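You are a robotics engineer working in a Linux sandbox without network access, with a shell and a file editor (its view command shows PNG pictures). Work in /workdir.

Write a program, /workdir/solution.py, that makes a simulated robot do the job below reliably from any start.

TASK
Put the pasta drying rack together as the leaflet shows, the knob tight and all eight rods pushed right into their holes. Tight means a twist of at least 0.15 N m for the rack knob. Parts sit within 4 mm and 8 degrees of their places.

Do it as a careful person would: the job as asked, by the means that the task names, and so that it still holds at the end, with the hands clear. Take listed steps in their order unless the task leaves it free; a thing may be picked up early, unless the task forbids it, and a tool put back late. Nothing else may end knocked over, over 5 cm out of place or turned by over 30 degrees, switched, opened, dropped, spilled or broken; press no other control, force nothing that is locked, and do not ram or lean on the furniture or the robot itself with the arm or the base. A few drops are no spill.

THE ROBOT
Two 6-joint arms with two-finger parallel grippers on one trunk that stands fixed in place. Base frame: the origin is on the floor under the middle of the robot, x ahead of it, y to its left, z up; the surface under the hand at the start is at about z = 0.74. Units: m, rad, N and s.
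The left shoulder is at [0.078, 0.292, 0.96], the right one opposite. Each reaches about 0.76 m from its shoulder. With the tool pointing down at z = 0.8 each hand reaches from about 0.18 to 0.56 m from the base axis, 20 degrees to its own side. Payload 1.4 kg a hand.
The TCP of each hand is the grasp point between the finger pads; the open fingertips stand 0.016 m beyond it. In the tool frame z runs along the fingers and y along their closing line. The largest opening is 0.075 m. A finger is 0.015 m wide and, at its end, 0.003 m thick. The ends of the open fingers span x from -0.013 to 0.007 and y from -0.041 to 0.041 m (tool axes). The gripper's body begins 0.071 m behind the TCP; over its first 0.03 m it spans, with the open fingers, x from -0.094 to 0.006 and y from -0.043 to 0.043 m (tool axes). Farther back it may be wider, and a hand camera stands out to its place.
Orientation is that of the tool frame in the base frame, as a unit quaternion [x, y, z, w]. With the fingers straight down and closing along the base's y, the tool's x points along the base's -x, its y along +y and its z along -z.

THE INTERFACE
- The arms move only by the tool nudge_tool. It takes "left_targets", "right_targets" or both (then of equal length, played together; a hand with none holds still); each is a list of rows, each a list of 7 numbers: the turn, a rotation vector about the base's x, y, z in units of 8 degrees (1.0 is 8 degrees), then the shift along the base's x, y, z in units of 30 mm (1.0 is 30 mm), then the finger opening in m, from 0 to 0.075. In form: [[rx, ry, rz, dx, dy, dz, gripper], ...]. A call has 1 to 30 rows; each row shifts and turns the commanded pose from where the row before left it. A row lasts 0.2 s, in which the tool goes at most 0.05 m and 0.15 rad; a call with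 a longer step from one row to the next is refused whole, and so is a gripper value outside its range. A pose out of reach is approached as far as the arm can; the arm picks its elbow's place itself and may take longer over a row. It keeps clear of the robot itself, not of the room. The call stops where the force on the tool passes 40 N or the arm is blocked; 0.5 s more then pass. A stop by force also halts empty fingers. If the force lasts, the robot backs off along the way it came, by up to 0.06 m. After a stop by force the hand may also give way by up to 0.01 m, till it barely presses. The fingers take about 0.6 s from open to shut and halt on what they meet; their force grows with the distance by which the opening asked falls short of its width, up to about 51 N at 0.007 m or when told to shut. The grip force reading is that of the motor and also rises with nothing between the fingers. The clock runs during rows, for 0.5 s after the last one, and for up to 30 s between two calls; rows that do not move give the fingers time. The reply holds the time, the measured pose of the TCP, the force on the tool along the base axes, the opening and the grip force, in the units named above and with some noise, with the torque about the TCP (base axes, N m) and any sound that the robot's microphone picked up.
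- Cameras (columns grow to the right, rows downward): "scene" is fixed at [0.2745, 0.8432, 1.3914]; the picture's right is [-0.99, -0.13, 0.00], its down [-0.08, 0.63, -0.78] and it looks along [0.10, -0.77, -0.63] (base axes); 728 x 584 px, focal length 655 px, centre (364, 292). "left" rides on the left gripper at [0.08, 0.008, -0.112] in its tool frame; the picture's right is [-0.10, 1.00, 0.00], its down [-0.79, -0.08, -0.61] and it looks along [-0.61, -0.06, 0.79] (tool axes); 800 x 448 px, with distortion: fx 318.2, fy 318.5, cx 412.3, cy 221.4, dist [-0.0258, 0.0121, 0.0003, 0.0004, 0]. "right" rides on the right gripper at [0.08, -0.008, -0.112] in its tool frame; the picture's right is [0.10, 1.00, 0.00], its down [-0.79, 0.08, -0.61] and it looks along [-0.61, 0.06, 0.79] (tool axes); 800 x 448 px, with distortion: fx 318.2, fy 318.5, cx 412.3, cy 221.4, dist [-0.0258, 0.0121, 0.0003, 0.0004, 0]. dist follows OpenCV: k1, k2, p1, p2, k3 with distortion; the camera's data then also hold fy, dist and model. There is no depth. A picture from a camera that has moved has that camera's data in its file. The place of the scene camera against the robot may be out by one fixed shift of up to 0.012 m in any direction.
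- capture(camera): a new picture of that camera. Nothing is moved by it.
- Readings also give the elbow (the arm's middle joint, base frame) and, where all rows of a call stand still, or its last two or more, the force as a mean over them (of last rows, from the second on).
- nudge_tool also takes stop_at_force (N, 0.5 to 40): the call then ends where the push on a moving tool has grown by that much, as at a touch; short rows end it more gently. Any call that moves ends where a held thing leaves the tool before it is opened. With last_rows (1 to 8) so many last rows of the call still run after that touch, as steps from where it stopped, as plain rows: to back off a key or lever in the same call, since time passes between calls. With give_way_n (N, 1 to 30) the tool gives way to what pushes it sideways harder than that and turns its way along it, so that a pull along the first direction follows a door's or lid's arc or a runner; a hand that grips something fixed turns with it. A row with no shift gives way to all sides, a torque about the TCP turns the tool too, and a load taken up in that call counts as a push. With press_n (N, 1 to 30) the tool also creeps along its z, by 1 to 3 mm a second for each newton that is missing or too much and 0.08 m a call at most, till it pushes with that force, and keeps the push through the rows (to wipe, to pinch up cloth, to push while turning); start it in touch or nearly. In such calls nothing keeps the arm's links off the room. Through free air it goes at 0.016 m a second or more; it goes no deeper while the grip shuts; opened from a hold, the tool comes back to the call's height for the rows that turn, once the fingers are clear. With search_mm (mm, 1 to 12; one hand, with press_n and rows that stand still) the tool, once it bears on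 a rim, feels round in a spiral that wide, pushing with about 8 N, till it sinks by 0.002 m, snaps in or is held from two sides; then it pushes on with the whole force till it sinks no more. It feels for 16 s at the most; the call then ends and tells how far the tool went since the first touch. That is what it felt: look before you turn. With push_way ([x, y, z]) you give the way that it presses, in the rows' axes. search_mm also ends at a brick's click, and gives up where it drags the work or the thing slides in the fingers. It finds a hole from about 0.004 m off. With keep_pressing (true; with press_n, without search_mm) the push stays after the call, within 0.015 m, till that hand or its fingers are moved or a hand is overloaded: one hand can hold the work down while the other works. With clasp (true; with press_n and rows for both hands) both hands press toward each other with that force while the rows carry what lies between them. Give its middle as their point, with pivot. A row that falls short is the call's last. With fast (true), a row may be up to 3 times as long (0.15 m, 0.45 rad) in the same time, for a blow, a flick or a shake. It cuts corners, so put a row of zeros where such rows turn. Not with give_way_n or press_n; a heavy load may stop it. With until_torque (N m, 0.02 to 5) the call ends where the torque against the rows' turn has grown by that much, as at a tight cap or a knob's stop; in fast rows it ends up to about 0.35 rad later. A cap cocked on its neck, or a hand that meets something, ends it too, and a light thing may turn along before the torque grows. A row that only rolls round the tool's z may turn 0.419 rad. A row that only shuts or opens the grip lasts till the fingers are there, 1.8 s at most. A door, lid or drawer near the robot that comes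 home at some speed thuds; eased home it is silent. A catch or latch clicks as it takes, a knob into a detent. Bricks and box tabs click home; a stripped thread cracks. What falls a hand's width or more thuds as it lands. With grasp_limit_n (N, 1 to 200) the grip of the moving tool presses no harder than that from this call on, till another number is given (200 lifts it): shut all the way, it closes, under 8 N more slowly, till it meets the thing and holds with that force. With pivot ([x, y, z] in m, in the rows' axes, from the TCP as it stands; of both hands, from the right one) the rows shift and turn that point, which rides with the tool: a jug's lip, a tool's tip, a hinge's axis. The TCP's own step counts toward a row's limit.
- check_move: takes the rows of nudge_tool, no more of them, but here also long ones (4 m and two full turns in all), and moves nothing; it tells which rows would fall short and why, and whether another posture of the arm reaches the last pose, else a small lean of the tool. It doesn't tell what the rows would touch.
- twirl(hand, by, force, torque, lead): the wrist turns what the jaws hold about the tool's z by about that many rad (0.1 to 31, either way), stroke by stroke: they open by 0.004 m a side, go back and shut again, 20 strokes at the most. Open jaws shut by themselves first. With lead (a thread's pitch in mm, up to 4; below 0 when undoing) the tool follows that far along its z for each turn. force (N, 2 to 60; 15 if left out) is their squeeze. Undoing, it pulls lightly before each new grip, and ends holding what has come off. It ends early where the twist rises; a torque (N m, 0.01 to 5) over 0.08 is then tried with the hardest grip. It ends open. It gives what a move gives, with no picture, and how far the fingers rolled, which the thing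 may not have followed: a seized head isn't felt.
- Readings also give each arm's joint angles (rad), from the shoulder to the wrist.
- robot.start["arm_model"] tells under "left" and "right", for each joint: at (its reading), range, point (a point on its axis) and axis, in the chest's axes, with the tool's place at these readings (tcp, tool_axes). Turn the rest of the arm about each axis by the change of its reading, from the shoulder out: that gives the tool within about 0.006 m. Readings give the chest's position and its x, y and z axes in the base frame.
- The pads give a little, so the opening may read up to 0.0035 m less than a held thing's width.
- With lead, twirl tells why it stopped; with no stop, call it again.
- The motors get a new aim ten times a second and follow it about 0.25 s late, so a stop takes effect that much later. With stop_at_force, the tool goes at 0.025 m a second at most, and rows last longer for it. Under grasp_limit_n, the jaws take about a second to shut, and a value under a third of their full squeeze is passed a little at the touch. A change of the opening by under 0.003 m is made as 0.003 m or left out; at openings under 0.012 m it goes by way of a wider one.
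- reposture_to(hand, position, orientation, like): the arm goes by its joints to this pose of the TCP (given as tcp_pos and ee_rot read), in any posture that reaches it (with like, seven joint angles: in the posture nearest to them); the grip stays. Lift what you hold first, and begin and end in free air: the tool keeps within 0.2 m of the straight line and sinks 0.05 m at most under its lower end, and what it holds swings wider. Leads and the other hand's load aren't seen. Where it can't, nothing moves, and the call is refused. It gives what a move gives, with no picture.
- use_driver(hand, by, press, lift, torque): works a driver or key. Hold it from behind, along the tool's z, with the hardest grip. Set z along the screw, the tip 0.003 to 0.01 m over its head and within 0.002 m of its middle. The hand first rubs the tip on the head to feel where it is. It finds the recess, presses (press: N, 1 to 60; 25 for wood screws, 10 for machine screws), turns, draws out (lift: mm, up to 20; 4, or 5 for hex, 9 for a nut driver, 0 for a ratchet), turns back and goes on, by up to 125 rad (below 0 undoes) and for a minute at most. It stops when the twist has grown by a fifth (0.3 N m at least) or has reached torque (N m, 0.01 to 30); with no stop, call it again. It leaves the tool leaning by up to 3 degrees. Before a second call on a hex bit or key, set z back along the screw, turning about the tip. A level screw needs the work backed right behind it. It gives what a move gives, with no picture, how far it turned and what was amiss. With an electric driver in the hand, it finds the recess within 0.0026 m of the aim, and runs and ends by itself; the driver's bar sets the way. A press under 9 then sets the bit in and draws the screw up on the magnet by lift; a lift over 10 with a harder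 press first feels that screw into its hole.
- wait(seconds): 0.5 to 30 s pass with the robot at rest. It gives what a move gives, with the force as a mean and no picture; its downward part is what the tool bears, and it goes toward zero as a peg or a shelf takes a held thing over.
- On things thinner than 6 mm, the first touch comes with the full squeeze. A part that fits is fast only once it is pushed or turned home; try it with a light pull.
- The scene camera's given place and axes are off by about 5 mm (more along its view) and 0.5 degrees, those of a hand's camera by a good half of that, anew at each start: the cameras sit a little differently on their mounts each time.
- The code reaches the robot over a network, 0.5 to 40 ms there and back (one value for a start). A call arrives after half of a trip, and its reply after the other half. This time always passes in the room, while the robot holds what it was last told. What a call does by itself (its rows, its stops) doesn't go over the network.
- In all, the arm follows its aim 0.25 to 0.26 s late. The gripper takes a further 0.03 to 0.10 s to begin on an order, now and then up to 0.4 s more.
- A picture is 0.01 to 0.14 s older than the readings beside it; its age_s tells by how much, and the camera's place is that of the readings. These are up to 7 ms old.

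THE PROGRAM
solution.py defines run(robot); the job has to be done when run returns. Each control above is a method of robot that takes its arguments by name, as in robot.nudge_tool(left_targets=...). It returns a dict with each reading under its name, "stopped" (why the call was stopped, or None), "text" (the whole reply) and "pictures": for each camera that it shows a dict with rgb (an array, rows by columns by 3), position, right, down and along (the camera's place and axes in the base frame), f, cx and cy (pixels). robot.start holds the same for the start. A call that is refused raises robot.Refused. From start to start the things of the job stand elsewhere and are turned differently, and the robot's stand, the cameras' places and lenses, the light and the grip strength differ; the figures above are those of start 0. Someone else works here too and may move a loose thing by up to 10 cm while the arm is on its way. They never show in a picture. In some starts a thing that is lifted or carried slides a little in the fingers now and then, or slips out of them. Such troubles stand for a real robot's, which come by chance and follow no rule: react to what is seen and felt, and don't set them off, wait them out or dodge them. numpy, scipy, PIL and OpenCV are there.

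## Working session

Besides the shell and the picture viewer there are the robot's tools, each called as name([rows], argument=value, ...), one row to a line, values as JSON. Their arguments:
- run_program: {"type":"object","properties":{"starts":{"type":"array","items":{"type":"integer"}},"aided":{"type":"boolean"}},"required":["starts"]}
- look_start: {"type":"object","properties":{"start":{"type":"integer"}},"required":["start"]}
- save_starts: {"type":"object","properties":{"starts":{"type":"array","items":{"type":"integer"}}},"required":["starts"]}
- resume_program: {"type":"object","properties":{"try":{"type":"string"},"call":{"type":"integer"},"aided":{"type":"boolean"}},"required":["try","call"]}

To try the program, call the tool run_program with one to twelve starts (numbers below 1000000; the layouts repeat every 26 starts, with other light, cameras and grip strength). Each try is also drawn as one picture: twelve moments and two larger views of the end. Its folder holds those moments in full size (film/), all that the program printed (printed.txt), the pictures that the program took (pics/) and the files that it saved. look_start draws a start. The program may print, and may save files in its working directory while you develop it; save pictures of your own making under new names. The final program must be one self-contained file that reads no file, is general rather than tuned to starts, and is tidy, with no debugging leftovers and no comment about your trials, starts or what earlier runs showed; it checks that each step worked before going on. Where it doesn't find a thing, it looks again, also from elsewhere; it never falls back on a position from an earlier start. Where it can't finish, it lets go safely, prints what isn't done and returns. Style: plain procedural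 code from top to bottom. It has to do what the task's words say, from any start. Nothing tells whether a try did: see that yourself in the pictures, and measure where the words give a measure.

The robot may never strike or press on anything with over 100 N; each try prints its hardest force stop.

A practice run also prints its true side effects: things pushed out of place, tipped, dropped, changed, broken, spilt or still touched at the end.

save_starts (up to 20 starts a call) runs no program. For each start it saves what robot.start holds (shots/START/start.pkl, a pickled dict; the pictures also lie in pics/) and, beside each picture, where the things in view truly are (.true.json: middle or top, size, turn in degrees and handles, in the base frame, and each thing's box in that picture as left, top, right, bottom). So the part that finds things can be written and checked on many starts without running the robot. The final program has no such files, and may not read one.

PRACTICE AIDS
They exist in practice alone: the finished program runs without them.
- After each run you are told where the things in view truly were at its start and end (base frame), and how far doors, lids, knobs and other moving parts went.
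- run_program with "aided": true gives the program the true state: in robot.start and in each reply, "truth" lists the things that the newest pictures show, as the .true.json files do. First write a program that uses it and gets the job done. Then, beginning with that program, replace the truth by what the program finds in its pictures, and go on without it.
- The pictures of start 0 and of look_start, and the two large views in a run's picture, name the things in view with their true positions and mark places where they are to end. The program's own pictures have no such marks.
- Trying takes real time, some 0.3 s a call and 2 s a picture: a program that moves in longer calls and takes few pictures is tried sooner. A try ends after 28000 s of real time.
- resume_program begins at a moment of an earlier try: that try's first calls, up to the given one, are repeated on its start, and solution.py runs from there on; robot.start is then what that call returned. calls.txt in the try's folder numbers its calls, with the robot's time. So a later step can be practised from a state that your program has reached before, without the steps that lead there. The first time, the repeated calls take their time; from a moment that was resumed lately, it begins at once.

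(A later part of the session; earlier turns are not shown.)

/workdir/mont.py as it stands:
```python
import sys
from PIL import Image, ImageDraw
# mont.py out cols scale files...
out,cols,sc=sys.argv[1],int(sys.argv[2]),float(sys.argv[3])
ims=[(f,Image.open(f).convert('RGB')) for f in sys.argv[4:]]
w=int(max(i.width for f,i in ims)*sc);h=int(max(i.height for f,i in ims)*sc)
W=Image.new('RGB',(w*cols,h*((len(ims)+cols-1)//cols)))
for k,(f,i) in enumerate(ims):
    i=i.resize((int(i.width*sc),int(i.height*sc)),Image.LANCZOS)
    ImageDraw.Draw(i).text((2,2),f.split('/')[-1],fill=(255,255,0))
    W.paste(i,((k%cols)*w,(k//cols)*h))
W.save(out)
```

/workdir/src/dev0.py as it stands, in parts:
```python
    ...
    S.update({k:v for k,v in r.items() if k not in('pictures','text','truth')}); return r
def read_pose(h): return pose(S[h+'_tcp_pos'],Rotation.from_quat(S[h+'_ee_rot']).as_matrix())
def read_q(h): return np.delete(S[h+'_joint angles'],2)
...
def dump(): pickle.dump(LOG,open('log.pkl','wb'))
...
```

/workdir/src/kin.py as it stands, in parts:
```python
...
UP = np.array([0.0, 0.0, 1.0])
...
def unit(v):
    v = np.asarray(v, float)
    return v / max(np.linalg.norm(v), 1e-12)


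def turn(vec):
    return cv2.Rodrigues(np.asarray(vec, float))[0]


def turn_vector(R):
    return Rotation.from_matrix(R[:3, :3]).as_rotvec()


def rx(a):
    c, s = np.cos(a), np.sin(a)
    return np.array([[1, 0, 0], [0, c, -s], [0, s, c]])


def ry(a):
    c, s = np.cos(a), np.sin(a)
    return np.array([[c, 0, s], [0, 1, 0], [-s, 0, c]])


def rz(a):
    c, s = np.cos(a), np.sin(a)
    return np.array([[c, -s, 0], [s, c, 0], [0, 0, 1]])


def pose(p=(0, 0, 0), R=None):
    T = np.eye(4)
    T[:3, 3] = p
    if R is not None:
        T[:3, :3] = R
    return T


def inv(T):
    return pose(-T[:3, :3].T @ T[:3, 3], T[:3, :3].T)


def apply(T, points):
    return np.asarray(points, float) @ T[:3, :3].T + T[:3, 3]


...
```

View /workdir/tmp/a.png

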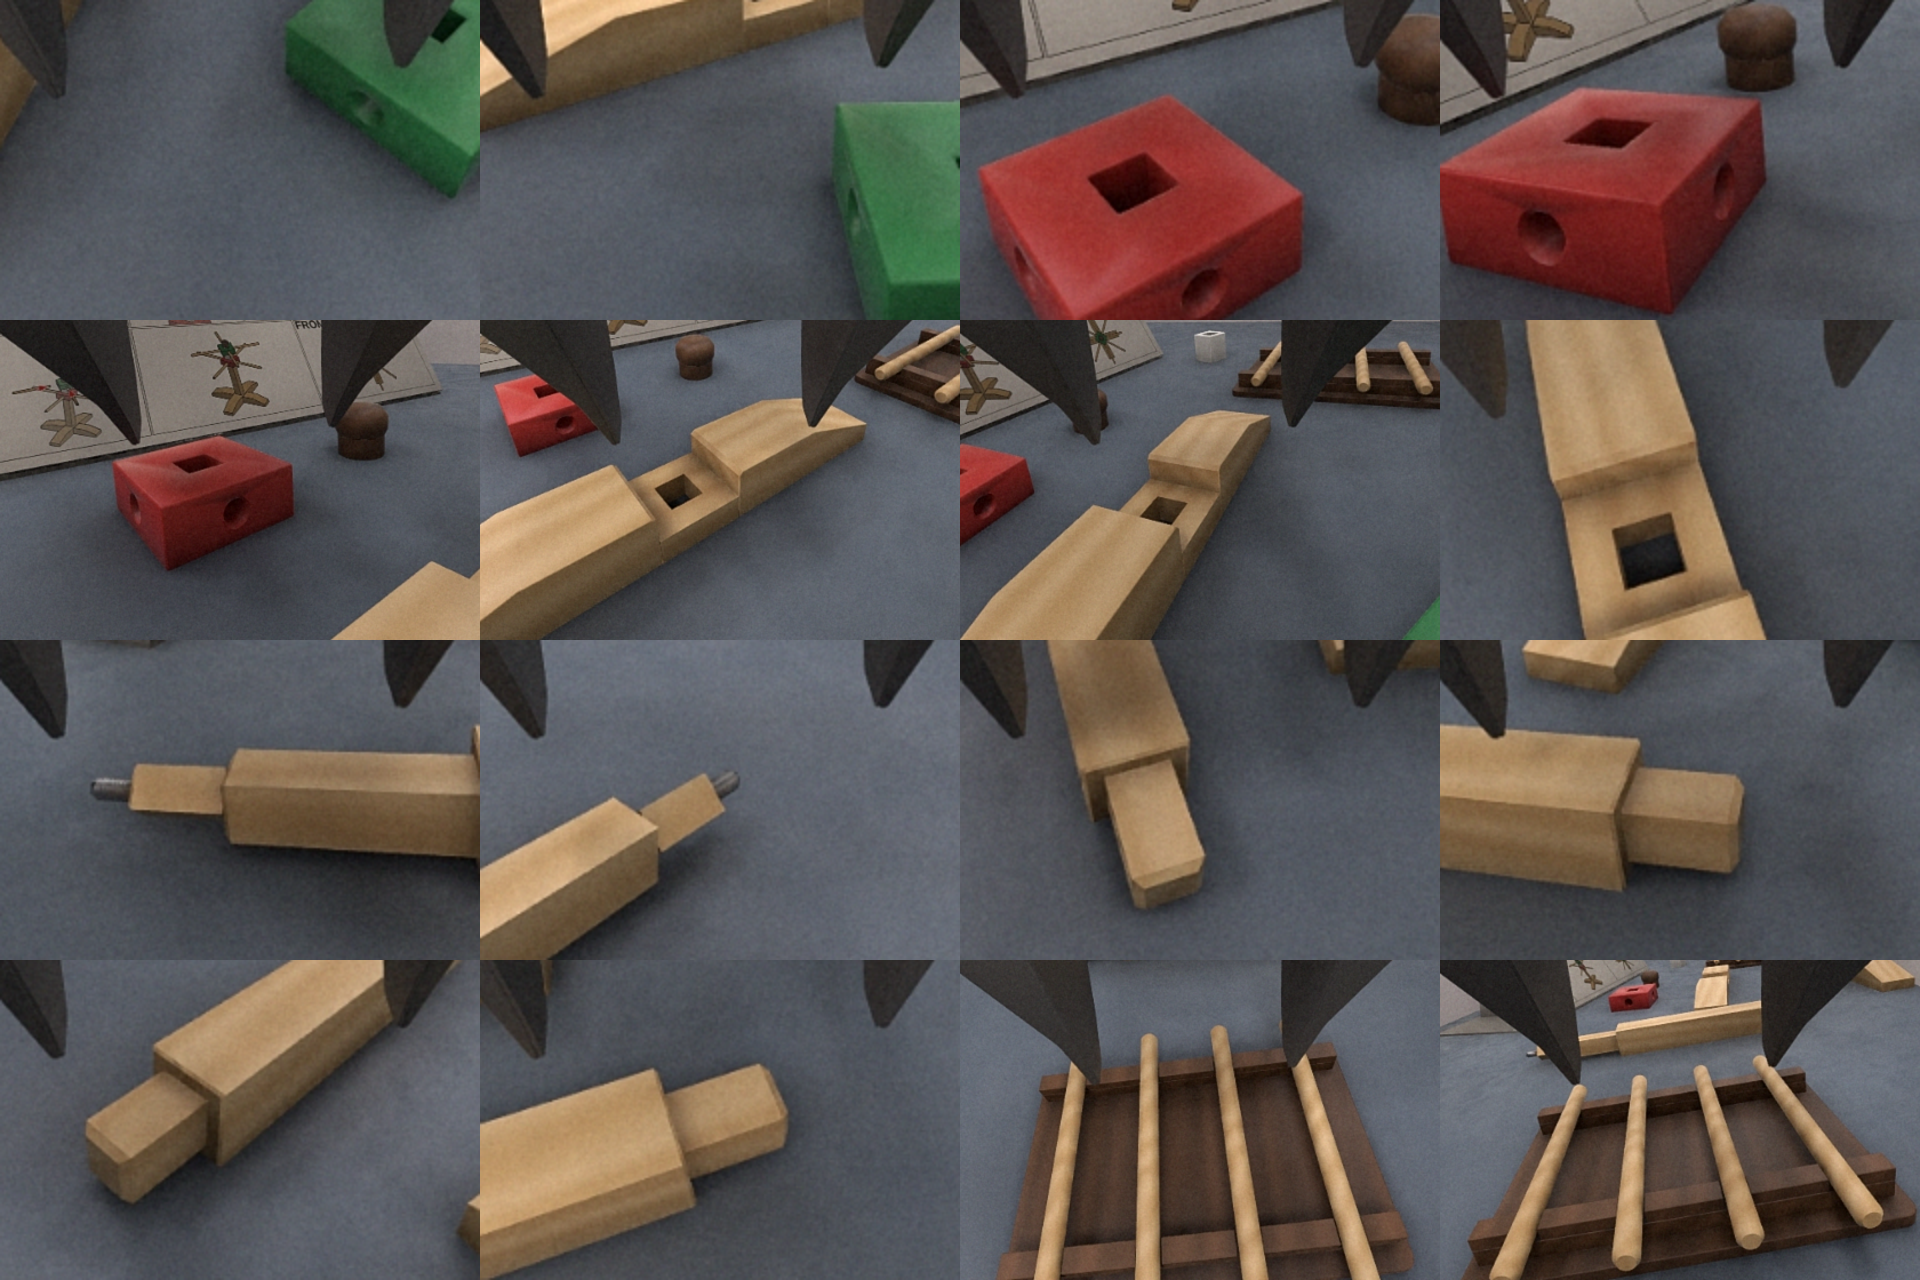

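```bash
cd /workdir
cat > tmp/col.py <<'EOF'
exec(open('src/kin.py').read())
import pickle,json
np.set_printoptions(precision=2,suppress=True,linewidth=200)
def proj(p,X):
    d=np.array(X)-p['position'];return int(p['cx']+p['f']*(d@p['right'])/(d@p['along'])),int(p['cy']+p['f']*(d@p['down'])/(d@p['along']))
for s in range(0,26):
    p=pickle.load(open(f'shots/{s}/start.pkl','rb'))['pictures']['scene'];im=cv2.GaussianBlur(p['rgb'].astype(np.float32),(0,0),1)+4
    L=np.log(im);F=np.dstack([L[...,0]-L[...,2],L[...,1]-(L[...,0]+L[...,2])/2,L.mean(2)])
    T={t['name']:t for t in json.load(open(f'shots/{s}/pics/000_scene.true.json'))['things']}
    pts=[proj(p,[x,y,0.74]) for x in np.arange(.35,.65,.02) for y in np.arange(-.4,.4,.02)]
    tab=np.median([F[v,u] for u,v in pts if 0<=u<728 and 0<=v<584],0)
    o=[f'{s:2d} tab{tab}']
    for n,off in(('rack post',0),('red hub',.02),('green hub',.02),('rack knob',0),('white spacer',0)):
        if n in T:
            b=T[n]['box'];u,v=(b[0]+b[2])//2,int(b[1]*.35+b[3]*.65) if n!='rack post' else (b[1]+b[3])//2
            o.append(f'{n[:6]}{F[v,u]-tab}')
    if s%2==0: print(*o)
EOF
python3 tmp/col.py; cd runs/004_start0/pics; python3 -c "
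from PIL import Image
W=Image.new('RGB',(1600,896))
for k,f in enumerate(['068_left','075_left','091_right','102_right']):
    W.paste(Image.open(f+'.png').point(lambda v:255*(v/255)**0.7),(800*(k%2),448*(k//2)))
W.save('/workdir/tmp/a.png')
"
```

```text
 0 tab[-0.17 -0.01  4.51] rack p[0.59 0.05 0.56] red hu[ 1.24 -0.51 -0.2 ] green [-0.02  0.52 -0.09] rack k[ 0.83 -0.01 -0.84] white [0.22 0.01 0.33]
 2 tab[-0.06  0.02  4.47] rack p[0.57 0.07 0.38] red hu[ 1.24 -0.55 -0.7 ] green [-0.13  0.57 -0.1 ] rack k[ 0.74 -0.01 -0.92] white [ 0.17  0.01 -0.02]
 4 tab[-0.15 -0.01  4.55] rack p[0.58 0.05 0.5 ] red hu[ 0.82 -0.31 -0.43] green [-0.08  0.56 -0.21] rack k[ 0.84 -0.02 -1.17] white [0.19 0.01 0.28]
 6 tab[-0.22  0.    4.46] rack p[0.62 0.06 0.64] red hu[ 1.21 -0.46 -0.16] green [-0.05  0.6  -0.09] rack k[ 0.76  0.01 -0.83] white [0.21 0.01 0.23]
 8 tab[-0.21 -0.01  4.78] rack p[0.66 0.07 0.02] red hu[ 1.08 -0.45 -0.26] green [-0.06  0.53 -0.18] rack k[ 0.7  -0.02 -1.01] white [0.24 0.02 0.39]
10 tab[-0.09  0.    4.48] rack p[0.58 0.06 0.7 ] red hu[ 1.33 -0.51 -0.06] green [-0.04  0.54 -0.25] rack k[ 0.8  -0.03 -0.79] white [0.19 0.01 0.1 ]
12 tab[-0.16 -0.01  4.82] rack p[ 0.68  0.06 -0.05] red hu[ 1.08 -0.43 -0.26] green [-0.18  0.65 -0.94] rack k[ 0.75 -0.01 -1.12] white [ 0.16 -0.01 -0.15]
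14 tab[-0.22 -0.01  4.36] rack p[0.64 0.06 0.55] red hu[ 1.08 -0.43 -0.03] green [-0.05  0.57 -0.19] rack k[ 0.85 -0.01 -1.  ] white [ 0.27 -0.01  0.12]
16 tab[-0.25  0.01  4.43] rack p[ 0.67  0.07 -0.19] red hu[ 1.17 -0.46 -0.71] green [-0.18  0.66 -0.84] rack k[ 0.71 -0.02 -1.41] white [0.16 0.   0.17]Traceback (most recent call last):
  File "/workdir/tmp/col.py", line 15, in <module>
    b=T[n]['box'];u,v=(b[0]+b[2])//2,int(b[1]*.35+b[3]*.65) if n!='rack post' else (b[1]+b[3])//2
      ~~~~^^^^^^^
KeyError: 'box'
```

View /workdir/tmp/a.png

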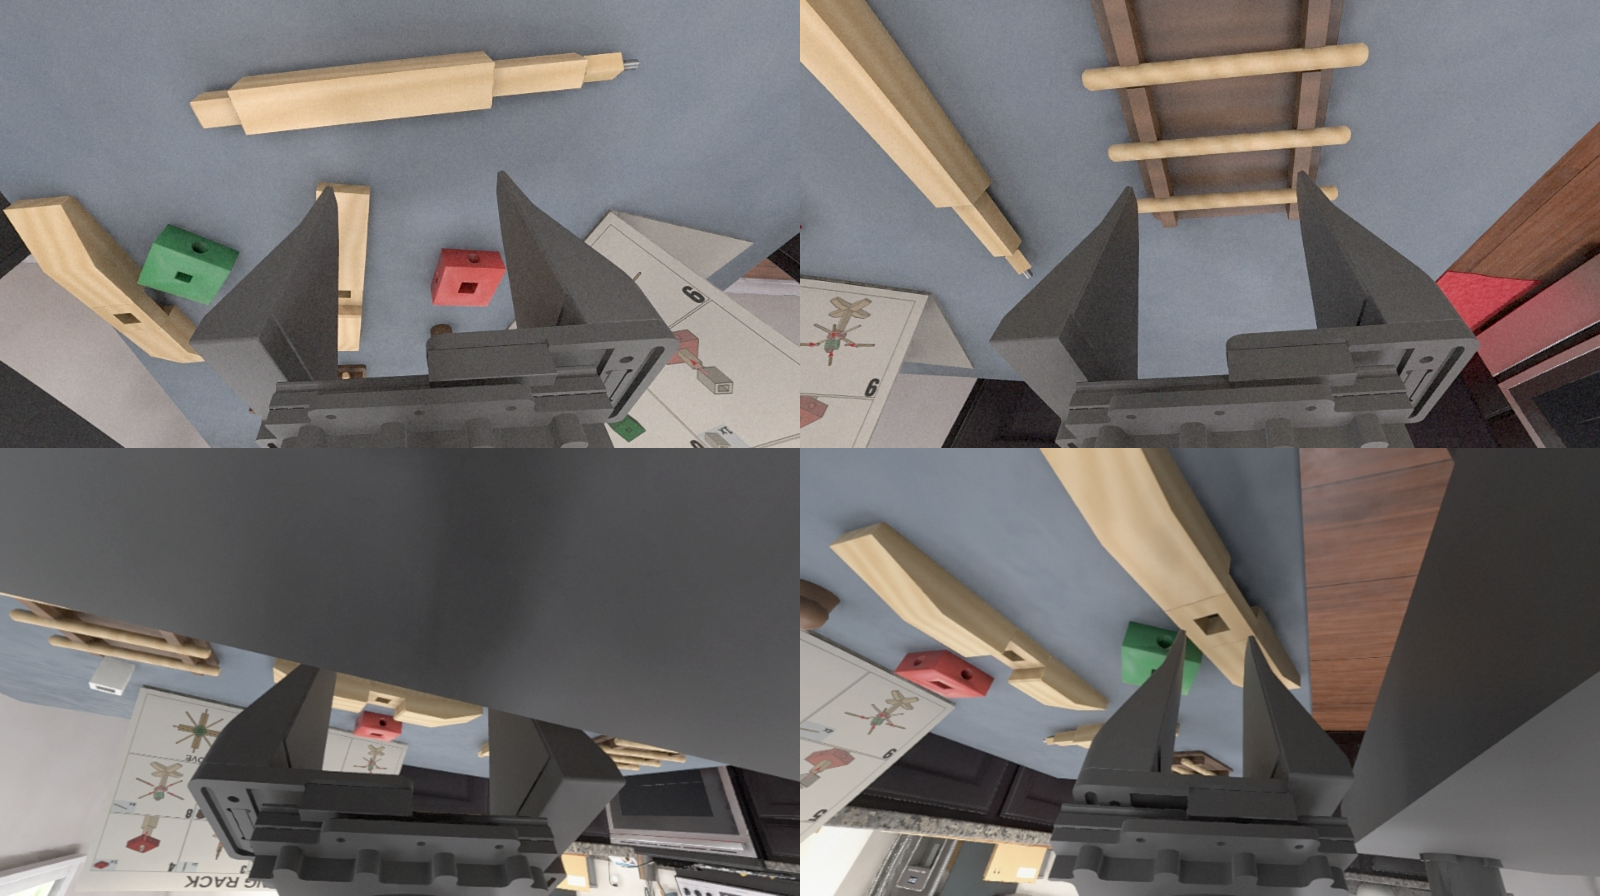

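```bash
cd /workdir; cat > src/shapes_dev.py <<'EOF'
from scipy.spatial import ConvexHull

# ---------------------------------------------------------------- shapes

def solid(corners):
    """Half-spaces of a convex body, padded to a fixed count."""
    planes = ConvexHull(np.array(corners, float)).equations
    planes = planes[np.unique(planes.round(5) + 0.0, axis=0, return_index=True)[1]]
    return np.resize(planes, (12, 4)) if len(planes) <= 12 else None


def ring(half, z, angle=0.0, count=4):
    a = angle + (np.arange(count) + 0.5) * 2 * np.pi / count
    r = half / np.cos(np.pi / count)
    return np.column_stack([r * np.cos(a), r * np.sin(a), np.full(count, z)])


def new_shape(colour):
    return {"colour": colour, "edges": [], "solids": [], "lathe": []}


def add_edge(shape, a, b, n1, n2, count=None):
    a, b = np.array(a, float), np.array(b, float)
    length = np.linalg.norm(b - a)
    if count is None:
        count = int(round(length, 3) / 0.0035 + 0.3)
    for i in range(count):
        shape["edges"].append(np.concatenate([a + (b - a) * (i + 1) / (count + 1), (b - a) / length, unit(n1), unit(n2)]))


def add_loop(shape, corners, face, slope=0.0, inward=False, count=None):
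    """Rim of a flat face; the side faces lean by slope towards that face."""
    corners, face = np.array(corners), np.array(face, float)
    middle = corners.mean(0)
    for a, b in zip(corners, np.roll(corners, -1, 0)):
        out = unit((a + b) / 2 - middle)
        add_edge(shape, a, b, face, face if inward else out + slope * face, count)


def add_block(shape, half, z0, z1, angle=0.0, ends=(True, True), counts=(None, None)):
    low, high = ring(half, z0, angle), ring(half, z1, angle)
    shape["solids"].append(solid(np.vstack([low, high])))
    for i in range(4):
        add_edge(shape, low[i], high[i], rz(angle + i * np.pi / 2)[:, 0], rz(angle + i * np.pi / 2)[:, 1], counts[0])
    if ends[0]:
        add_loop(shape, low, -UP, count=counts[1])
    if ends[1]:
        add_loop(shape, high, UP, count=counts[1])


def add_lathe(shape, profile, count=None):
    for (r0, z0), (r1, z1) in zip(profile, profile[1:]):
        n = count or max(1, int(np.hypot(r1 - r0, z1 - z0) / 0.0035))
        normal = unit([z1 - z0, r0 - r1])
        for i in range(n):
            f = (i + 0.5) / n
            shape["lathe"].append([r0 + f * (r1 - r0), z0 + f * (z1 - z0), *normal])


def finish(shape):
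    shape["edges"] = np.array(shape["edges"]).reshape(-1, 12)
    shape["lathe"] = np.array(shape["lathe"]).reshape(-1, 4)
    shape["solids"] = np.array(shape["solids"])
    return shape


DIM = dict(hub=.0295, hubh=.012, redhole=.0085, greenhole=.006, mouth=.0065, sp=.014, sph=.017, sphole=.009,
           barw=.02, barl=.12, barh=.014, flat=.065, endz=0.0, notch=.0205, nch=.003, barhole=.0085, nz=0.0,
           p0=-.135, p1=-.109, p2=.042, p3=.1, p4=.123, p5=.135, tenon=.008, main=.013, neck=.008, top=.0055, stud=.0025, tch=.002,
           rodr=.005, rodl=.07, rch=.0015, kstem=.013, khead=.016)


def hub_shape(colour, d):
    shape = new_shape(colour)
    add_block(shape, d['hub'], -d['hubh'], d['hubh'], counts=(6, 14))
    add_loop(shape, ring(d[colour + 'hole'], d['hubh']), UP, inward=True, count=3)
    for k in range(4):
        R = rz(k * np.pi / 2) @ ry(np.pi / 2)
        add_loop(shape, ring(d['mouth'], d['hub'], count=12) @ R.T, R[:, 2], inward=True, count=1)
    return finish(shape)


def spacer_shape(d):
    shape = new_shape("white")
    add_block(shape, d['sp'], -d['sph'], d['sph'], counts=(8, 7))
    add_loop(shape, ring(d['sphole'], d['sph']), UP, inward=True, count=4)
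    return finish(shape)


def bar_shape(lower, d):
    shape = new_shape("wood")
    w, l, h, n, c, z = d['barw'], d['barl'], d['barh'], d['notch'], d['nch'], d['nz']
    if lower:
        half = [(n, z), (n, h - c), (n + c, h), (d['flat'], h), (l, d['endz']), (l, -h)]
        counts = [2, 0, 10, 13, 3]
        counts = counts + [60] + counts[::-1] + [10]
    else:
        half = [(d['flat'], h), (l, d['endz']), (l, -h), (n + c, -h), (n, c - h), (n, z)]
        counts = [13, 3, 24, 0, 2]
        counts = counts + [10] + counts[::-1] + [32]
    outline = np.array(half + [(-x, v) for x, v in half[::-1]])
    ahead = np.roll(outline, -1, 0)
    normals = [unit([a[1] - b[1], 0, b[0] - a[0]]) for a, b in zip(outline, ahead)]
    for i, (a, b) in enumerate(zip(outline, ahead)):
        for s in (-1, 1):
            add_edge(shape, (a[0], s * w, a[1]), (b[0], s * w, b[1]), normals[i], (0, s, 0), counts[i])
        if abs(abs(a[0]) - d['flat']) > 1e-6:
            add_edge(shape, (a[0], -w, a[1]), (a[0], w, a[1]), normals[i], normals[i - 1], 9)
    for s in (-1, 1):
        side = [(n, -h), (n, h - c), (n + c, h), (d['flat'], h), (l, d['endz']), (l, -h)] if lower else [(n, h), (d['flat'], h), (l, d['endz']), (l, -h), (n + c, -h), (n, c - h)]
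        shape["solids"].append(solid([(s * x, y, v) for x, v in side for y in (-w, w)]))
    shape["solids"].append(solid([(x, y, v) for x in (-n - .002, n + .002) for y in (-w, w) for v in (z, -h if lower else h)]))
    add_loop(shape, ring(d['barhole'], z if lower else h), UP, inward=True, count=4)
    return finish(shape)


def post_shape(d):
    shape = new_shape("wood")
    add_block(shape, d['tenon'], d['p0'] + d['tch'], d['p1'], ends=(True, False), counts=(6, 3))
    add_loop(shape, ring(d['tenon'] - d['tch'], d['p0']), -UP, slope=1.0, count=3)
    add_block(shape, d['main'], d['p1'], d['p2'], counts=(36, 6))
    add_block(shape, d['neck'], d['p2'], d['p3'], ends=(False, True), counts=(14, 3))
    add_block(shape, d['top'], d['p3'], d['p4'], np.pi / 4, ends=(False, True), counts=(5, 2))
    return finish(shape)


def rod_shape(d):
    shape = new_shape("wood")
    r, l, c = d['rodr'], d['rodl'], d['rch']
    add_lathe(shape, [(r, c - l), (r, l - c)], 36)
    for s in (-1, 1):
        add_loop(shape, ring(r - c, s * l, count=8), s * UP, slope=1.0, count=1)
        for a, b in zip(ring(r, s * (l - c), count=8), np.roll(ring(r, s * (l - c), count=8), 1, 0)):
            out = unit((a + b) * [1, 1, 0])
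            add_edge(shape, a, b, out, out + s * UP, 1)
    shape["solids"].append(solid(np.vstack([ring(r * 0.85, c - l, count=8), ring(r * 0.85, l - c, count=8)])))
    return finish(shape)


def make_shapes(d):
    return {"red hub": hub_shape("red", d), "green hub": hub_shape("green", d), "white spacer": spacer_shape(d),
            "lower foot bar": bar_shape(True, d), "upper foot bar": bar_shape(False, d), "rack post": post_shape(d), "drying rod": rod_shape(d)}


def gripper_solids(width):
    out = []
    for s in (-1, 1):
        y = width / 2
        out.append(solid([(x, s * (y + dy), z) for x, dy, z in
                          [(-.008, 0, .017), (.004, 0, .017), (-.008, .004, .017), (.004, .004, .017),
                           (.008, 0, -.071), (-.095, 0, -.071), (.008, .03, -.071), (-.095, .03, -.071)]]))
    out.append(solid([(x, y, z) for x in (-.096, .008) for y in (-.05, .05) for z in (-.062, -.11)]))
    return np.array(out)
EOF
cat > src/vis_dev.py <<'EOF'

# ---------------------------------------------------------------- pictures

def lens(pic):
    return pic["f"], pic.get("fy", pic["f"]), pic["cx"], pic["cy"], pic.get("dist", np.zeros(5))


def project(pic, X):
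    fx, fy, cx, cy, (k1, k2, p1, p2, k3) = lens(pic)
    z = np.maximum(X[..., 2], 0.01)
    x, y = X[..., 0] / z, X[..., 1] / z
    r2 = np.minimum(x * x + y * y, 4.0)
    k = 1 + r2 * (k1 + r2 * (k2 + r2 * k3))
    return np.stack([cx + fx * (x * k + 2 * p1 * x * y + p2 * (r2 + 2 * x * x)),
                     cy + fy * (y * k + p1 * (r2 + 2 * y * y) + 2 * p2 * x * y)], -1)


def camera_pose(pic):
    R = np.array([pic["right"], pic["down"], pic["along"]]).T
    u, _, v = np.linalg.svd(R)
    return pose(pic["position"], u @ v)


def step(x, low, high):
    return np.clip((x - low) / (high - low), 0, 1)


def tints(rgb):
    L = np.log(cv2.GaussianBlur(rgb.astype(np.float32), (0, 0), 0.8) + 4)
    return np.dstack([L[..., 0] - L[..., 2], L[..., 1] - (L[..., 0] + L[..., 2]) / 2, L.mean(2)])


def colour_maps(rgb, table):
    F = tints(rgb) - table
    u, v, light = F[..., 0], F[..., 1], F[..., 2]
    warm = step(u, 0.25, 0.45) * step(v, -0.2, -0.1) * step(v, 0.3, 0.2)
    return {"red": step(v, -0.15, -0.3) * step(u, 0.4, 0.6), "green": step(v, 0.18, 0.35) * step(u, 0.5, 0.3),
            "wood": warm * step(v, -0.02, 0.02) * step(light, -0.9, -0.5), "brown": warm * step(light, -0.2, -0.5),
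            "white": step(u, 0.05, 0.13) * step(u, 0.45, 0.35) * step(np.abs(v), 0.12, 0.06) * step(light, -0.4, -0.1)}


def outline(shape, eye):
    """Edge samples that face an eye at this place in the shape's frame: point, tangent, outward way, on the silhouette."""
    E = shape["edges"]
    sight = eye - E[:, :3]
    sight /= np.linalg.norm(sight, axis=1, keepdims=True)
    f1, f2 = (sight * E[:, 6:9]).sum(1), (sight * E[:, 9:12]).sum(1)
    keep = np.maximum(f1, f2) > 0.12
    X, t, out, rim = E[keep, :3], E[keep, 3:6], (E[:, 6:9] + E[:, 9:12])[keep], (np.minimum(f1, f2) < 0.06)[keep]
    if len(shape["lathe"]):
        r, z, nr, nz = shape["lathe"].T
        c = (r + nz / nr * (z - eye[2])) / np.hypot(eye[0], eye[1])
        for s in (-1, 1):
            ok = np.abs(c) < 0.95
            a = np.arctan2(eye[1], eye[0]) + s * np.arccos(c[ok])
            P = np.column_stack([r[ok] * np.cos(a), r[ok] * np.sin(a), z[ok]])
            n = np.column_stack([nr[ok] * np.cos(a), nr[ok] * np.sin(a), nz[ok]])
            along = np.cross(n, eye - P)
            X, out, rim = np.vstack([X, P]), np.vstack([out, n]), np.concatenate([rim, np.ones(ok.sum(), bool)])
            t = np.vstack([t, along / np.linalg.norm(along, axis=1, keepdims=True)])
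    return X, t, out, rim


def blocked(X, solids, grow):
    """Which camera-frame points are hidden by convex bodies given in the camera frame."""
    if not len(solids) or not len(X):
        return np.zeros(len(X), bool)
    slope = solids[:, :, :3] @ X.T
    offset = (solids[:, :, 3] - np.reshape(grow, (-1, 1)))[:, :, None]
    t = -offset / np.where(np.abs(slope) < 1e-9, 1e-9, slope)
    enter = np.where(slope <= -1e-9, t, 0).max(1)
    leave = np.where(slope > -1e-9, t, 1).min(1)
    return (np.maximum(enter, 0) < np.minimum(leave, 1)).any(0)


def placed(solids, T):
    return solids @ inv(T)


def samples(pic, shape, T, others, grow):
    """Visible edge samples of a shape with pose T in the camera frame."""
    X, t, out, rim = outline(shape, inv(T)[:3, 3])
    P = apply(T, X)
    uv = project(pic, P)
    h, w = pic["rgb"].shape[:2]
    along = (project(pic, P + 1e-3 * t @ T[:3, :3].T) - uv)
    size = np.linalg.norm(along, axis=1) + 1e-9
    keep = (P[:, 2] > 0.03) & (uv[:, 0] > 5) & (uv[:, 0] < w - 6) & (uv[:, 1] > 5) & (uv[:, 1] < h - 6) & (size > 0.2 * pic["f"] * 1e-3 / np.maximum(P[:, 2], 0.03))
    keep[keep] = ~blocked(P[keep], placed(shape["solids"], T), -2e-4)
    keep[keep] = ~blocked(P[keep], others, grow)
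    normal = np.column_stack([along[:, 1], -along[:, 0]]) / size[:, None]
    normal *= np.where(((project(pic, P + 1e-3 * out @ T[:3, :3].T) - uv) * normal).sum(1) < 0, -1, 1)[:, None]
    return {"X": X[keep], "uv": uv[keep], "normal": normal[keep], "rim": rim[keep], "weight": np.minimum(1, size[keep] * 3.5 / 5)}


def find_edges(pic, colour, S, reach):
    """For each sample, the four likeliest edge offsets along its normal, with their merits."""
    n = len(S["uv"])
    k = np.arange(-reach - 4, reach + 4.1, 0.5)
    along = np.column_stack([-S["normal"][:, 1], S["normal"][:, 0]])
    at = (S["uv"][:, None, None] + k[None, None, :, None] * S["normal"][:, None, None] + np.arange(-2, 3)[None, :, None, None] * along[:, None, None])
    at = at.reshape(n * 5, len(k), 2).astype(np.float32)
    P = cv2.remap(pic["smooth"], at, None, cv2.INTER_CUBIC, borderMode=cv2.BORDER_REPLICATE).reshape(n, 5, len(k), 3).mean(1)
    C = cv2.remap(pic["maps"][colour], at, None, cv2.INTER_LINEAR, borderMode=cv2.BORDER_REPLICATE).reshape(n, 5, len(k)).mean(1)
    G = np.linalg.norm(P[:, 2:] - P[:, :-2], axis=2)
    G = np.pad(G, ((0, 0), (1, 1)))
    mid, before, after = G[:, 8:-8], G[:, 7:-9], G[:, 9:-7]
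    inside, outside = np.maximum(C[:, 3:-13], C[:, 5:-11]), C[:, 14:-2]
    merit = np.where((mid > before) & (mid >= after), mid ** 2 / (mid ** 2 + 5.0 ** 2), 0)
    merit = merit * np.where(S["rim"][:, None], (0.1 + 0.9 * inside) * (1 - 0.6 * outside), 0.6 * (0.15 + 0.85 * np.minimum(1, 2 * np.minimum(inside, outside) + 0.3 * np.maximum(inside, outside))))
    offset = k[8:-8] + 0.25 * (after - before) / np.maximum(2 * mid - before - after, 1e-6)
    best = np.argsort(-merit, 1)[:, :4]
    return np.take_along_axis(offset, best, 1), np.take_along_axis(merit, best, 1)


def moved(T, x):
    return T @ pose(x[:3], turn(x[3:]))


def edge_rows(pic, S, T):
    """Offset of each sample along its normal under pose T, and its change with a small motion of the shape."""
    P = apply(T, S["X"])
    uv = project(pic, P)
    g = np.column_stack([((project(pic, P + 1e-5 * T[:3, i]) - uv) * S["normal"]).sum(1) for i in range(3)]) / 1e-5
    return ((uv - S["uv"]) * S["normal"]).sum(1), np.hstack([g, np.cross(S["X"], g)])


def soft_match(S, now, spread):
    d = S["offset"] - now[:, None]
    w = S["merit"] * np.exp(-0.5 * (d / np.reshape(spread, (-1, 1))) ** 2)
    total = w.sum(1)
    return (w * d).sum(1) / np.maximum(total, 1e-9), total / (total + 0.05)


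def prepare(pic, table):
    pic["smooth"] = cv2.GaussianBlur(pic["rgb"].astype(np.float32), (0, 0), 0.6)
    pic["maps"] = {k: v.astype(np.float32) for k, v in colour_maps(pic["rgb"], table).items()}
    return pic
EOF
cat > tmp/lib.py <<'EOF'
import pickle,json,time,sys
for f in ('kin','shapes_dev','vis_dev'): exec(open(f'/workdir/src/{f}.py').read())
np.set_printoptions(precision=3,suppress=True,linewidth=200)
def true_pose(t):
    y=np.radians(t['yaw'])
    if t['name']=='rack post': R=rz(y)@rx(-np.pi/2)
    elif t['name']=='drying rod': R=rz(y)@ry(np.pi/2)
    else: R=rz(y)
    return pose(t['centre'],R)
def table_tint(pic):
    F=tints(pic['rgb']).reshape(-1,3)[::7]
    m=F[:,2]>np.percentile(F[:,2],25)
    G=F[m]; G=G[G[:,0]<np.percentile(G[:,0],25)]
    return np.median(G,0)
def draw(pic,Ss,sc=2,now=None):
    im=cv2.resize(pic['rgb'],None,fx=sc,fy=sc,interpolation=cv2.INTER_CUBIC)
    for S in Ss:
        for i,(u,v) in enumerate(S['uv']):
            c=(0,255,255) if 'w' not in S or S['w'][i]>0.5 else (255,0,255)
            cv2.circle(im,(int(round(((u+.5)*sc-.5)*4)),int(round(((v+.5)*sc-.5)*4))),4,c,-1,cv2.LINE_AA,2)
    return im
def save(f,im): cv2.imwrite('/workdir/tmp/'+f,im[...,::-1])
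EOF
cat > tmp/f1.py <<'EOF'
exec(open('/workdir/tmp/lib.py').read())
L=pickle.load(open('runs/004_start0/log.pkl','rb'))
SH=make_shapes(DIM)
TR=json.load(open('shots/0/pics/000_scene.true.json'))['things']
for t in TR:
    if t['name']=='green hub': t['centre']=[.317,.057,.752];t['yaw']=150
OB=[(t['name'],true_pose(t)) for t in TR if t['name'] in SH]
def fitcam(pic,C,h,width,sched):
    tool=inv(camera_pose(pic))@pic['tool']
    C0=C.copy()
    for reach,sp in sched:
        Ts=[inv(C)@T for n,T in OB]
        sol=[placed(SH[n]['solids'],T) for (n,_),T in zip(OB,Ts)]+[placed(gripper_solids(width),tool)]
        Ss=[]
        for i,(n,T) in enumerate(OB):
            if Ts[i][2,3]>0.6: continue
            S=samples(pic,SH[n],Ts[i],np.vstack(sol[:i]+sol[i+1:]),0.001)
            if len(S['uv'])<3: continue
            S['offset'],S['merit']=find_edges(pic,SH[n]['colour'],S,reach);S['i']=i
            Ss.append(S)
        if not Ss: return C,[]
        for it in range(4):
            H=np.diag(1/np.array([.02]*3+[.1]*3)**2);b=np.zeros(6)
            for S in Ss:
                T=inv(C)@OB[S['i']][1];now,J=edge_rows(pic,S,T)
                d,w=soft_match(S,now,sp);S['w']=w;S['d']=d
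                if sp>3: w=w*np.where(S['rim'],1,0.2)*S['merit'].max(1)
                Ti=inv(T);A=np.zeros((6,6));A[:3,:3]=A[3:,3:]=Ti[:3,:3];A[:3,3:]=np.cross(Ti[:3,3],Ti[:3,:3].T).T
                Jc=-J@A;W=w*S['weight']/sp**2
                H+=Jc.T@(Jc*W[:,None]);b+=Jc.T@(W*d)
            C=moved(C,np.linalg.solve(H,b))
    return C,Ss
if __name__=='__main__':
  out=[];res=[]
  for e in L:
    if e[0]!='pic' or e[1]=='scene' or e[2] in('leaflet','closed','half'): continue
    h=e[1];pic=e[3]['pictures'][h];prepare(pic,table_tint(pic));st=e[4]
    pic['tool']=pose(st[h+'_tcp_pos'],Rotation.from_quat(st[h+'_ee_rot']).as_matrix())
    C0=camera_pose(pic);t0=time.time()
    C,Ss=fitcam(pic,C0,h,st[h+'_grip_width'],[(40,25),(30,15),(20,10),(15,6),(10,4),(6,2.5),(4,1.5),(4,1.2)])
    if not Ss: continue
    D=inv(C0)@C;w=np.concatenate([S['w'] for S in Ss])
    print(len(res),h,e[2],(C[:3,3]-C0[:3,3])*1000,np.degrees(turn_vector(D)),len(w),round((w>.5).mean(),2),round(time.time()-t0,2))
    out.append(draw(pic,Ss,1));res.append((h,e,C))
  pickle.dump(res,open('tmp/fit1.pkl','wb'))
  save('a.png',np.vstack([np.hstack([out[i],out[j]]) for i,j in((0,7),(12,15),(21,25),(28,31))]))
EOF
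python3 tmp/f1.py
```

```text
0 left green [-12.737  -5.692  -6.843] [-3.646  2.694  0.956] 491 1.0 0.17
1 left green [-12.757  -6.003 -11.975] [-5.262  0.202 -0.66 ] 787 0.98 0.25
2 left green [-7.852 -4.601 -5.717] [-3.445 -2.242 -2.545] 469 0.99 0.19
3 left green [-7.794 -7.851 -3.205] [-4.788  0.281 -0.882] 920 0.99 0.27
4 left green [-9.768 -8.084 -0.948] [-3.879  1.71   1.923] 904 1.0 0.26
5 left green [-5.174 -7.369 -1.198] [-3.148 -0.893 -3.407] 742 0.98 0.25
6 left red [-7.615 -6.641 -2.173] [-4.102  0.399 -0.412] 321 1.0 0.13
7 left red [-8.565 -5.364  1.002] [-3.786  1.09   2.436] 595 0.99 0.19
8 left red [-6.805 -3.2    2.465] [-3.242 -0.942 -3.287] 153 1.0 0.09
9 left red [-6.808 -6.146  0.827] [-4.471  0.281 -0.019] 341 0.99 0.13
10 left lower [-9.453 -6.924 -3.579] [-4.346  0.306 -0.676] 652 1.0 0.2
11 left lower [-9.537 -7.909 -1.34 ] [-4.13   1.263  1.559] 730 1.0 0.24
12 left lower [-6.15  -7.31  -0.194] [-2.738 -0.796 -3.531] 654 0.98 0.2
13 left lower [-14.999  -3.871  -6.519] [-2.617  3.556  1.861] 499 0.99 0.19
14 left posttip [-5.92  -2.73  -2.697] [-4.475  0.093 -0.782] 123 1.0 0.08
15 left posttip [-6.856 -2.474  0.299] [-2.618  1.88   2.951] 693 0.99 0.22
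16 left posttip [-5.075  0.529  2.377] [-1.129 -1.071 -4.856] 269 1.0 0.11
17 left posttip [-4.812 -2.652  1.263] [-4.397  0.559  0.691] 230 1.0 0.09
18 left tenon [-6.828 -4.666 -7.879] [-4.619 -0.24  -1.534] 533 0.98 0.19
19 left tenon [-8.776 -5.075 -1.128] [-3.423  2.515  2.304] 767 1.0 0.23
20 left tenon [-2.729 -0.617  0.166] [-0.743 -2.1   -4.804] 388 0.98 0.17
21 left tenon [-12.251  -3.011  -3.517] [-2.383  4.066  1.922] 351 0.99 0.16
22 left tenon [-4.525 -6.844 -0.956] [-4.445 -0.376 -1.891] 732 0.99 0.25
23 left post [-12.325  -4.675  -4.493] [-2.655  3.667  1.963] 689 1.0 0.2
24 left post [-8.152 -2.428  1.48 ] [-1.736  2.751  3.461] 835 1.0 0.23
25 left post [-4.635  3.041  4.492] [ 1.04  -2.281 -4.263] 395 1.0 0.13
26 left rest [-5.175  3.213 -9.909] [-4.449 -0.49  -1.022] 375 1.0 0.14
27 left rest [-2.608  1.202 -0.807] [-4.714  0.217 -0.732] 431 0.98 0.17
28 left rest [-11.65    1.071  -3.611] [-1.804  4.461  2.347] 338 1.0 0.16
29 left rest [-6.537  4.193 -0.443] [-0.041  2.396  4.352] 762 1.0 0.23
30 left rest [-1.179  5.361 -0.388] [-2.148 -1.323 -3.325] 276 0.97 0.12
31 right upper [  5.222 -14.971   8.398] [ 2.65   2.435 -2.503] 837 0.97 0.3
32 right upper [ -66.781   43.25  -113.608] [-16.42   -7.496  -7.603] 235 0.68 0.25
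33 right upper [ 12.441 -10.376   6.521] [ 2.085  3.443 -1.963] 439 0.99 0.21
34 right upper [15.287 -7.617  1.766] [ 0.535  4.08  -1.108] 639 1.0 0.21
35 right upper [ 11.686 -13.912   4.426] [ 2.145  3.691 -1.886] 696 0.99 0.23
```

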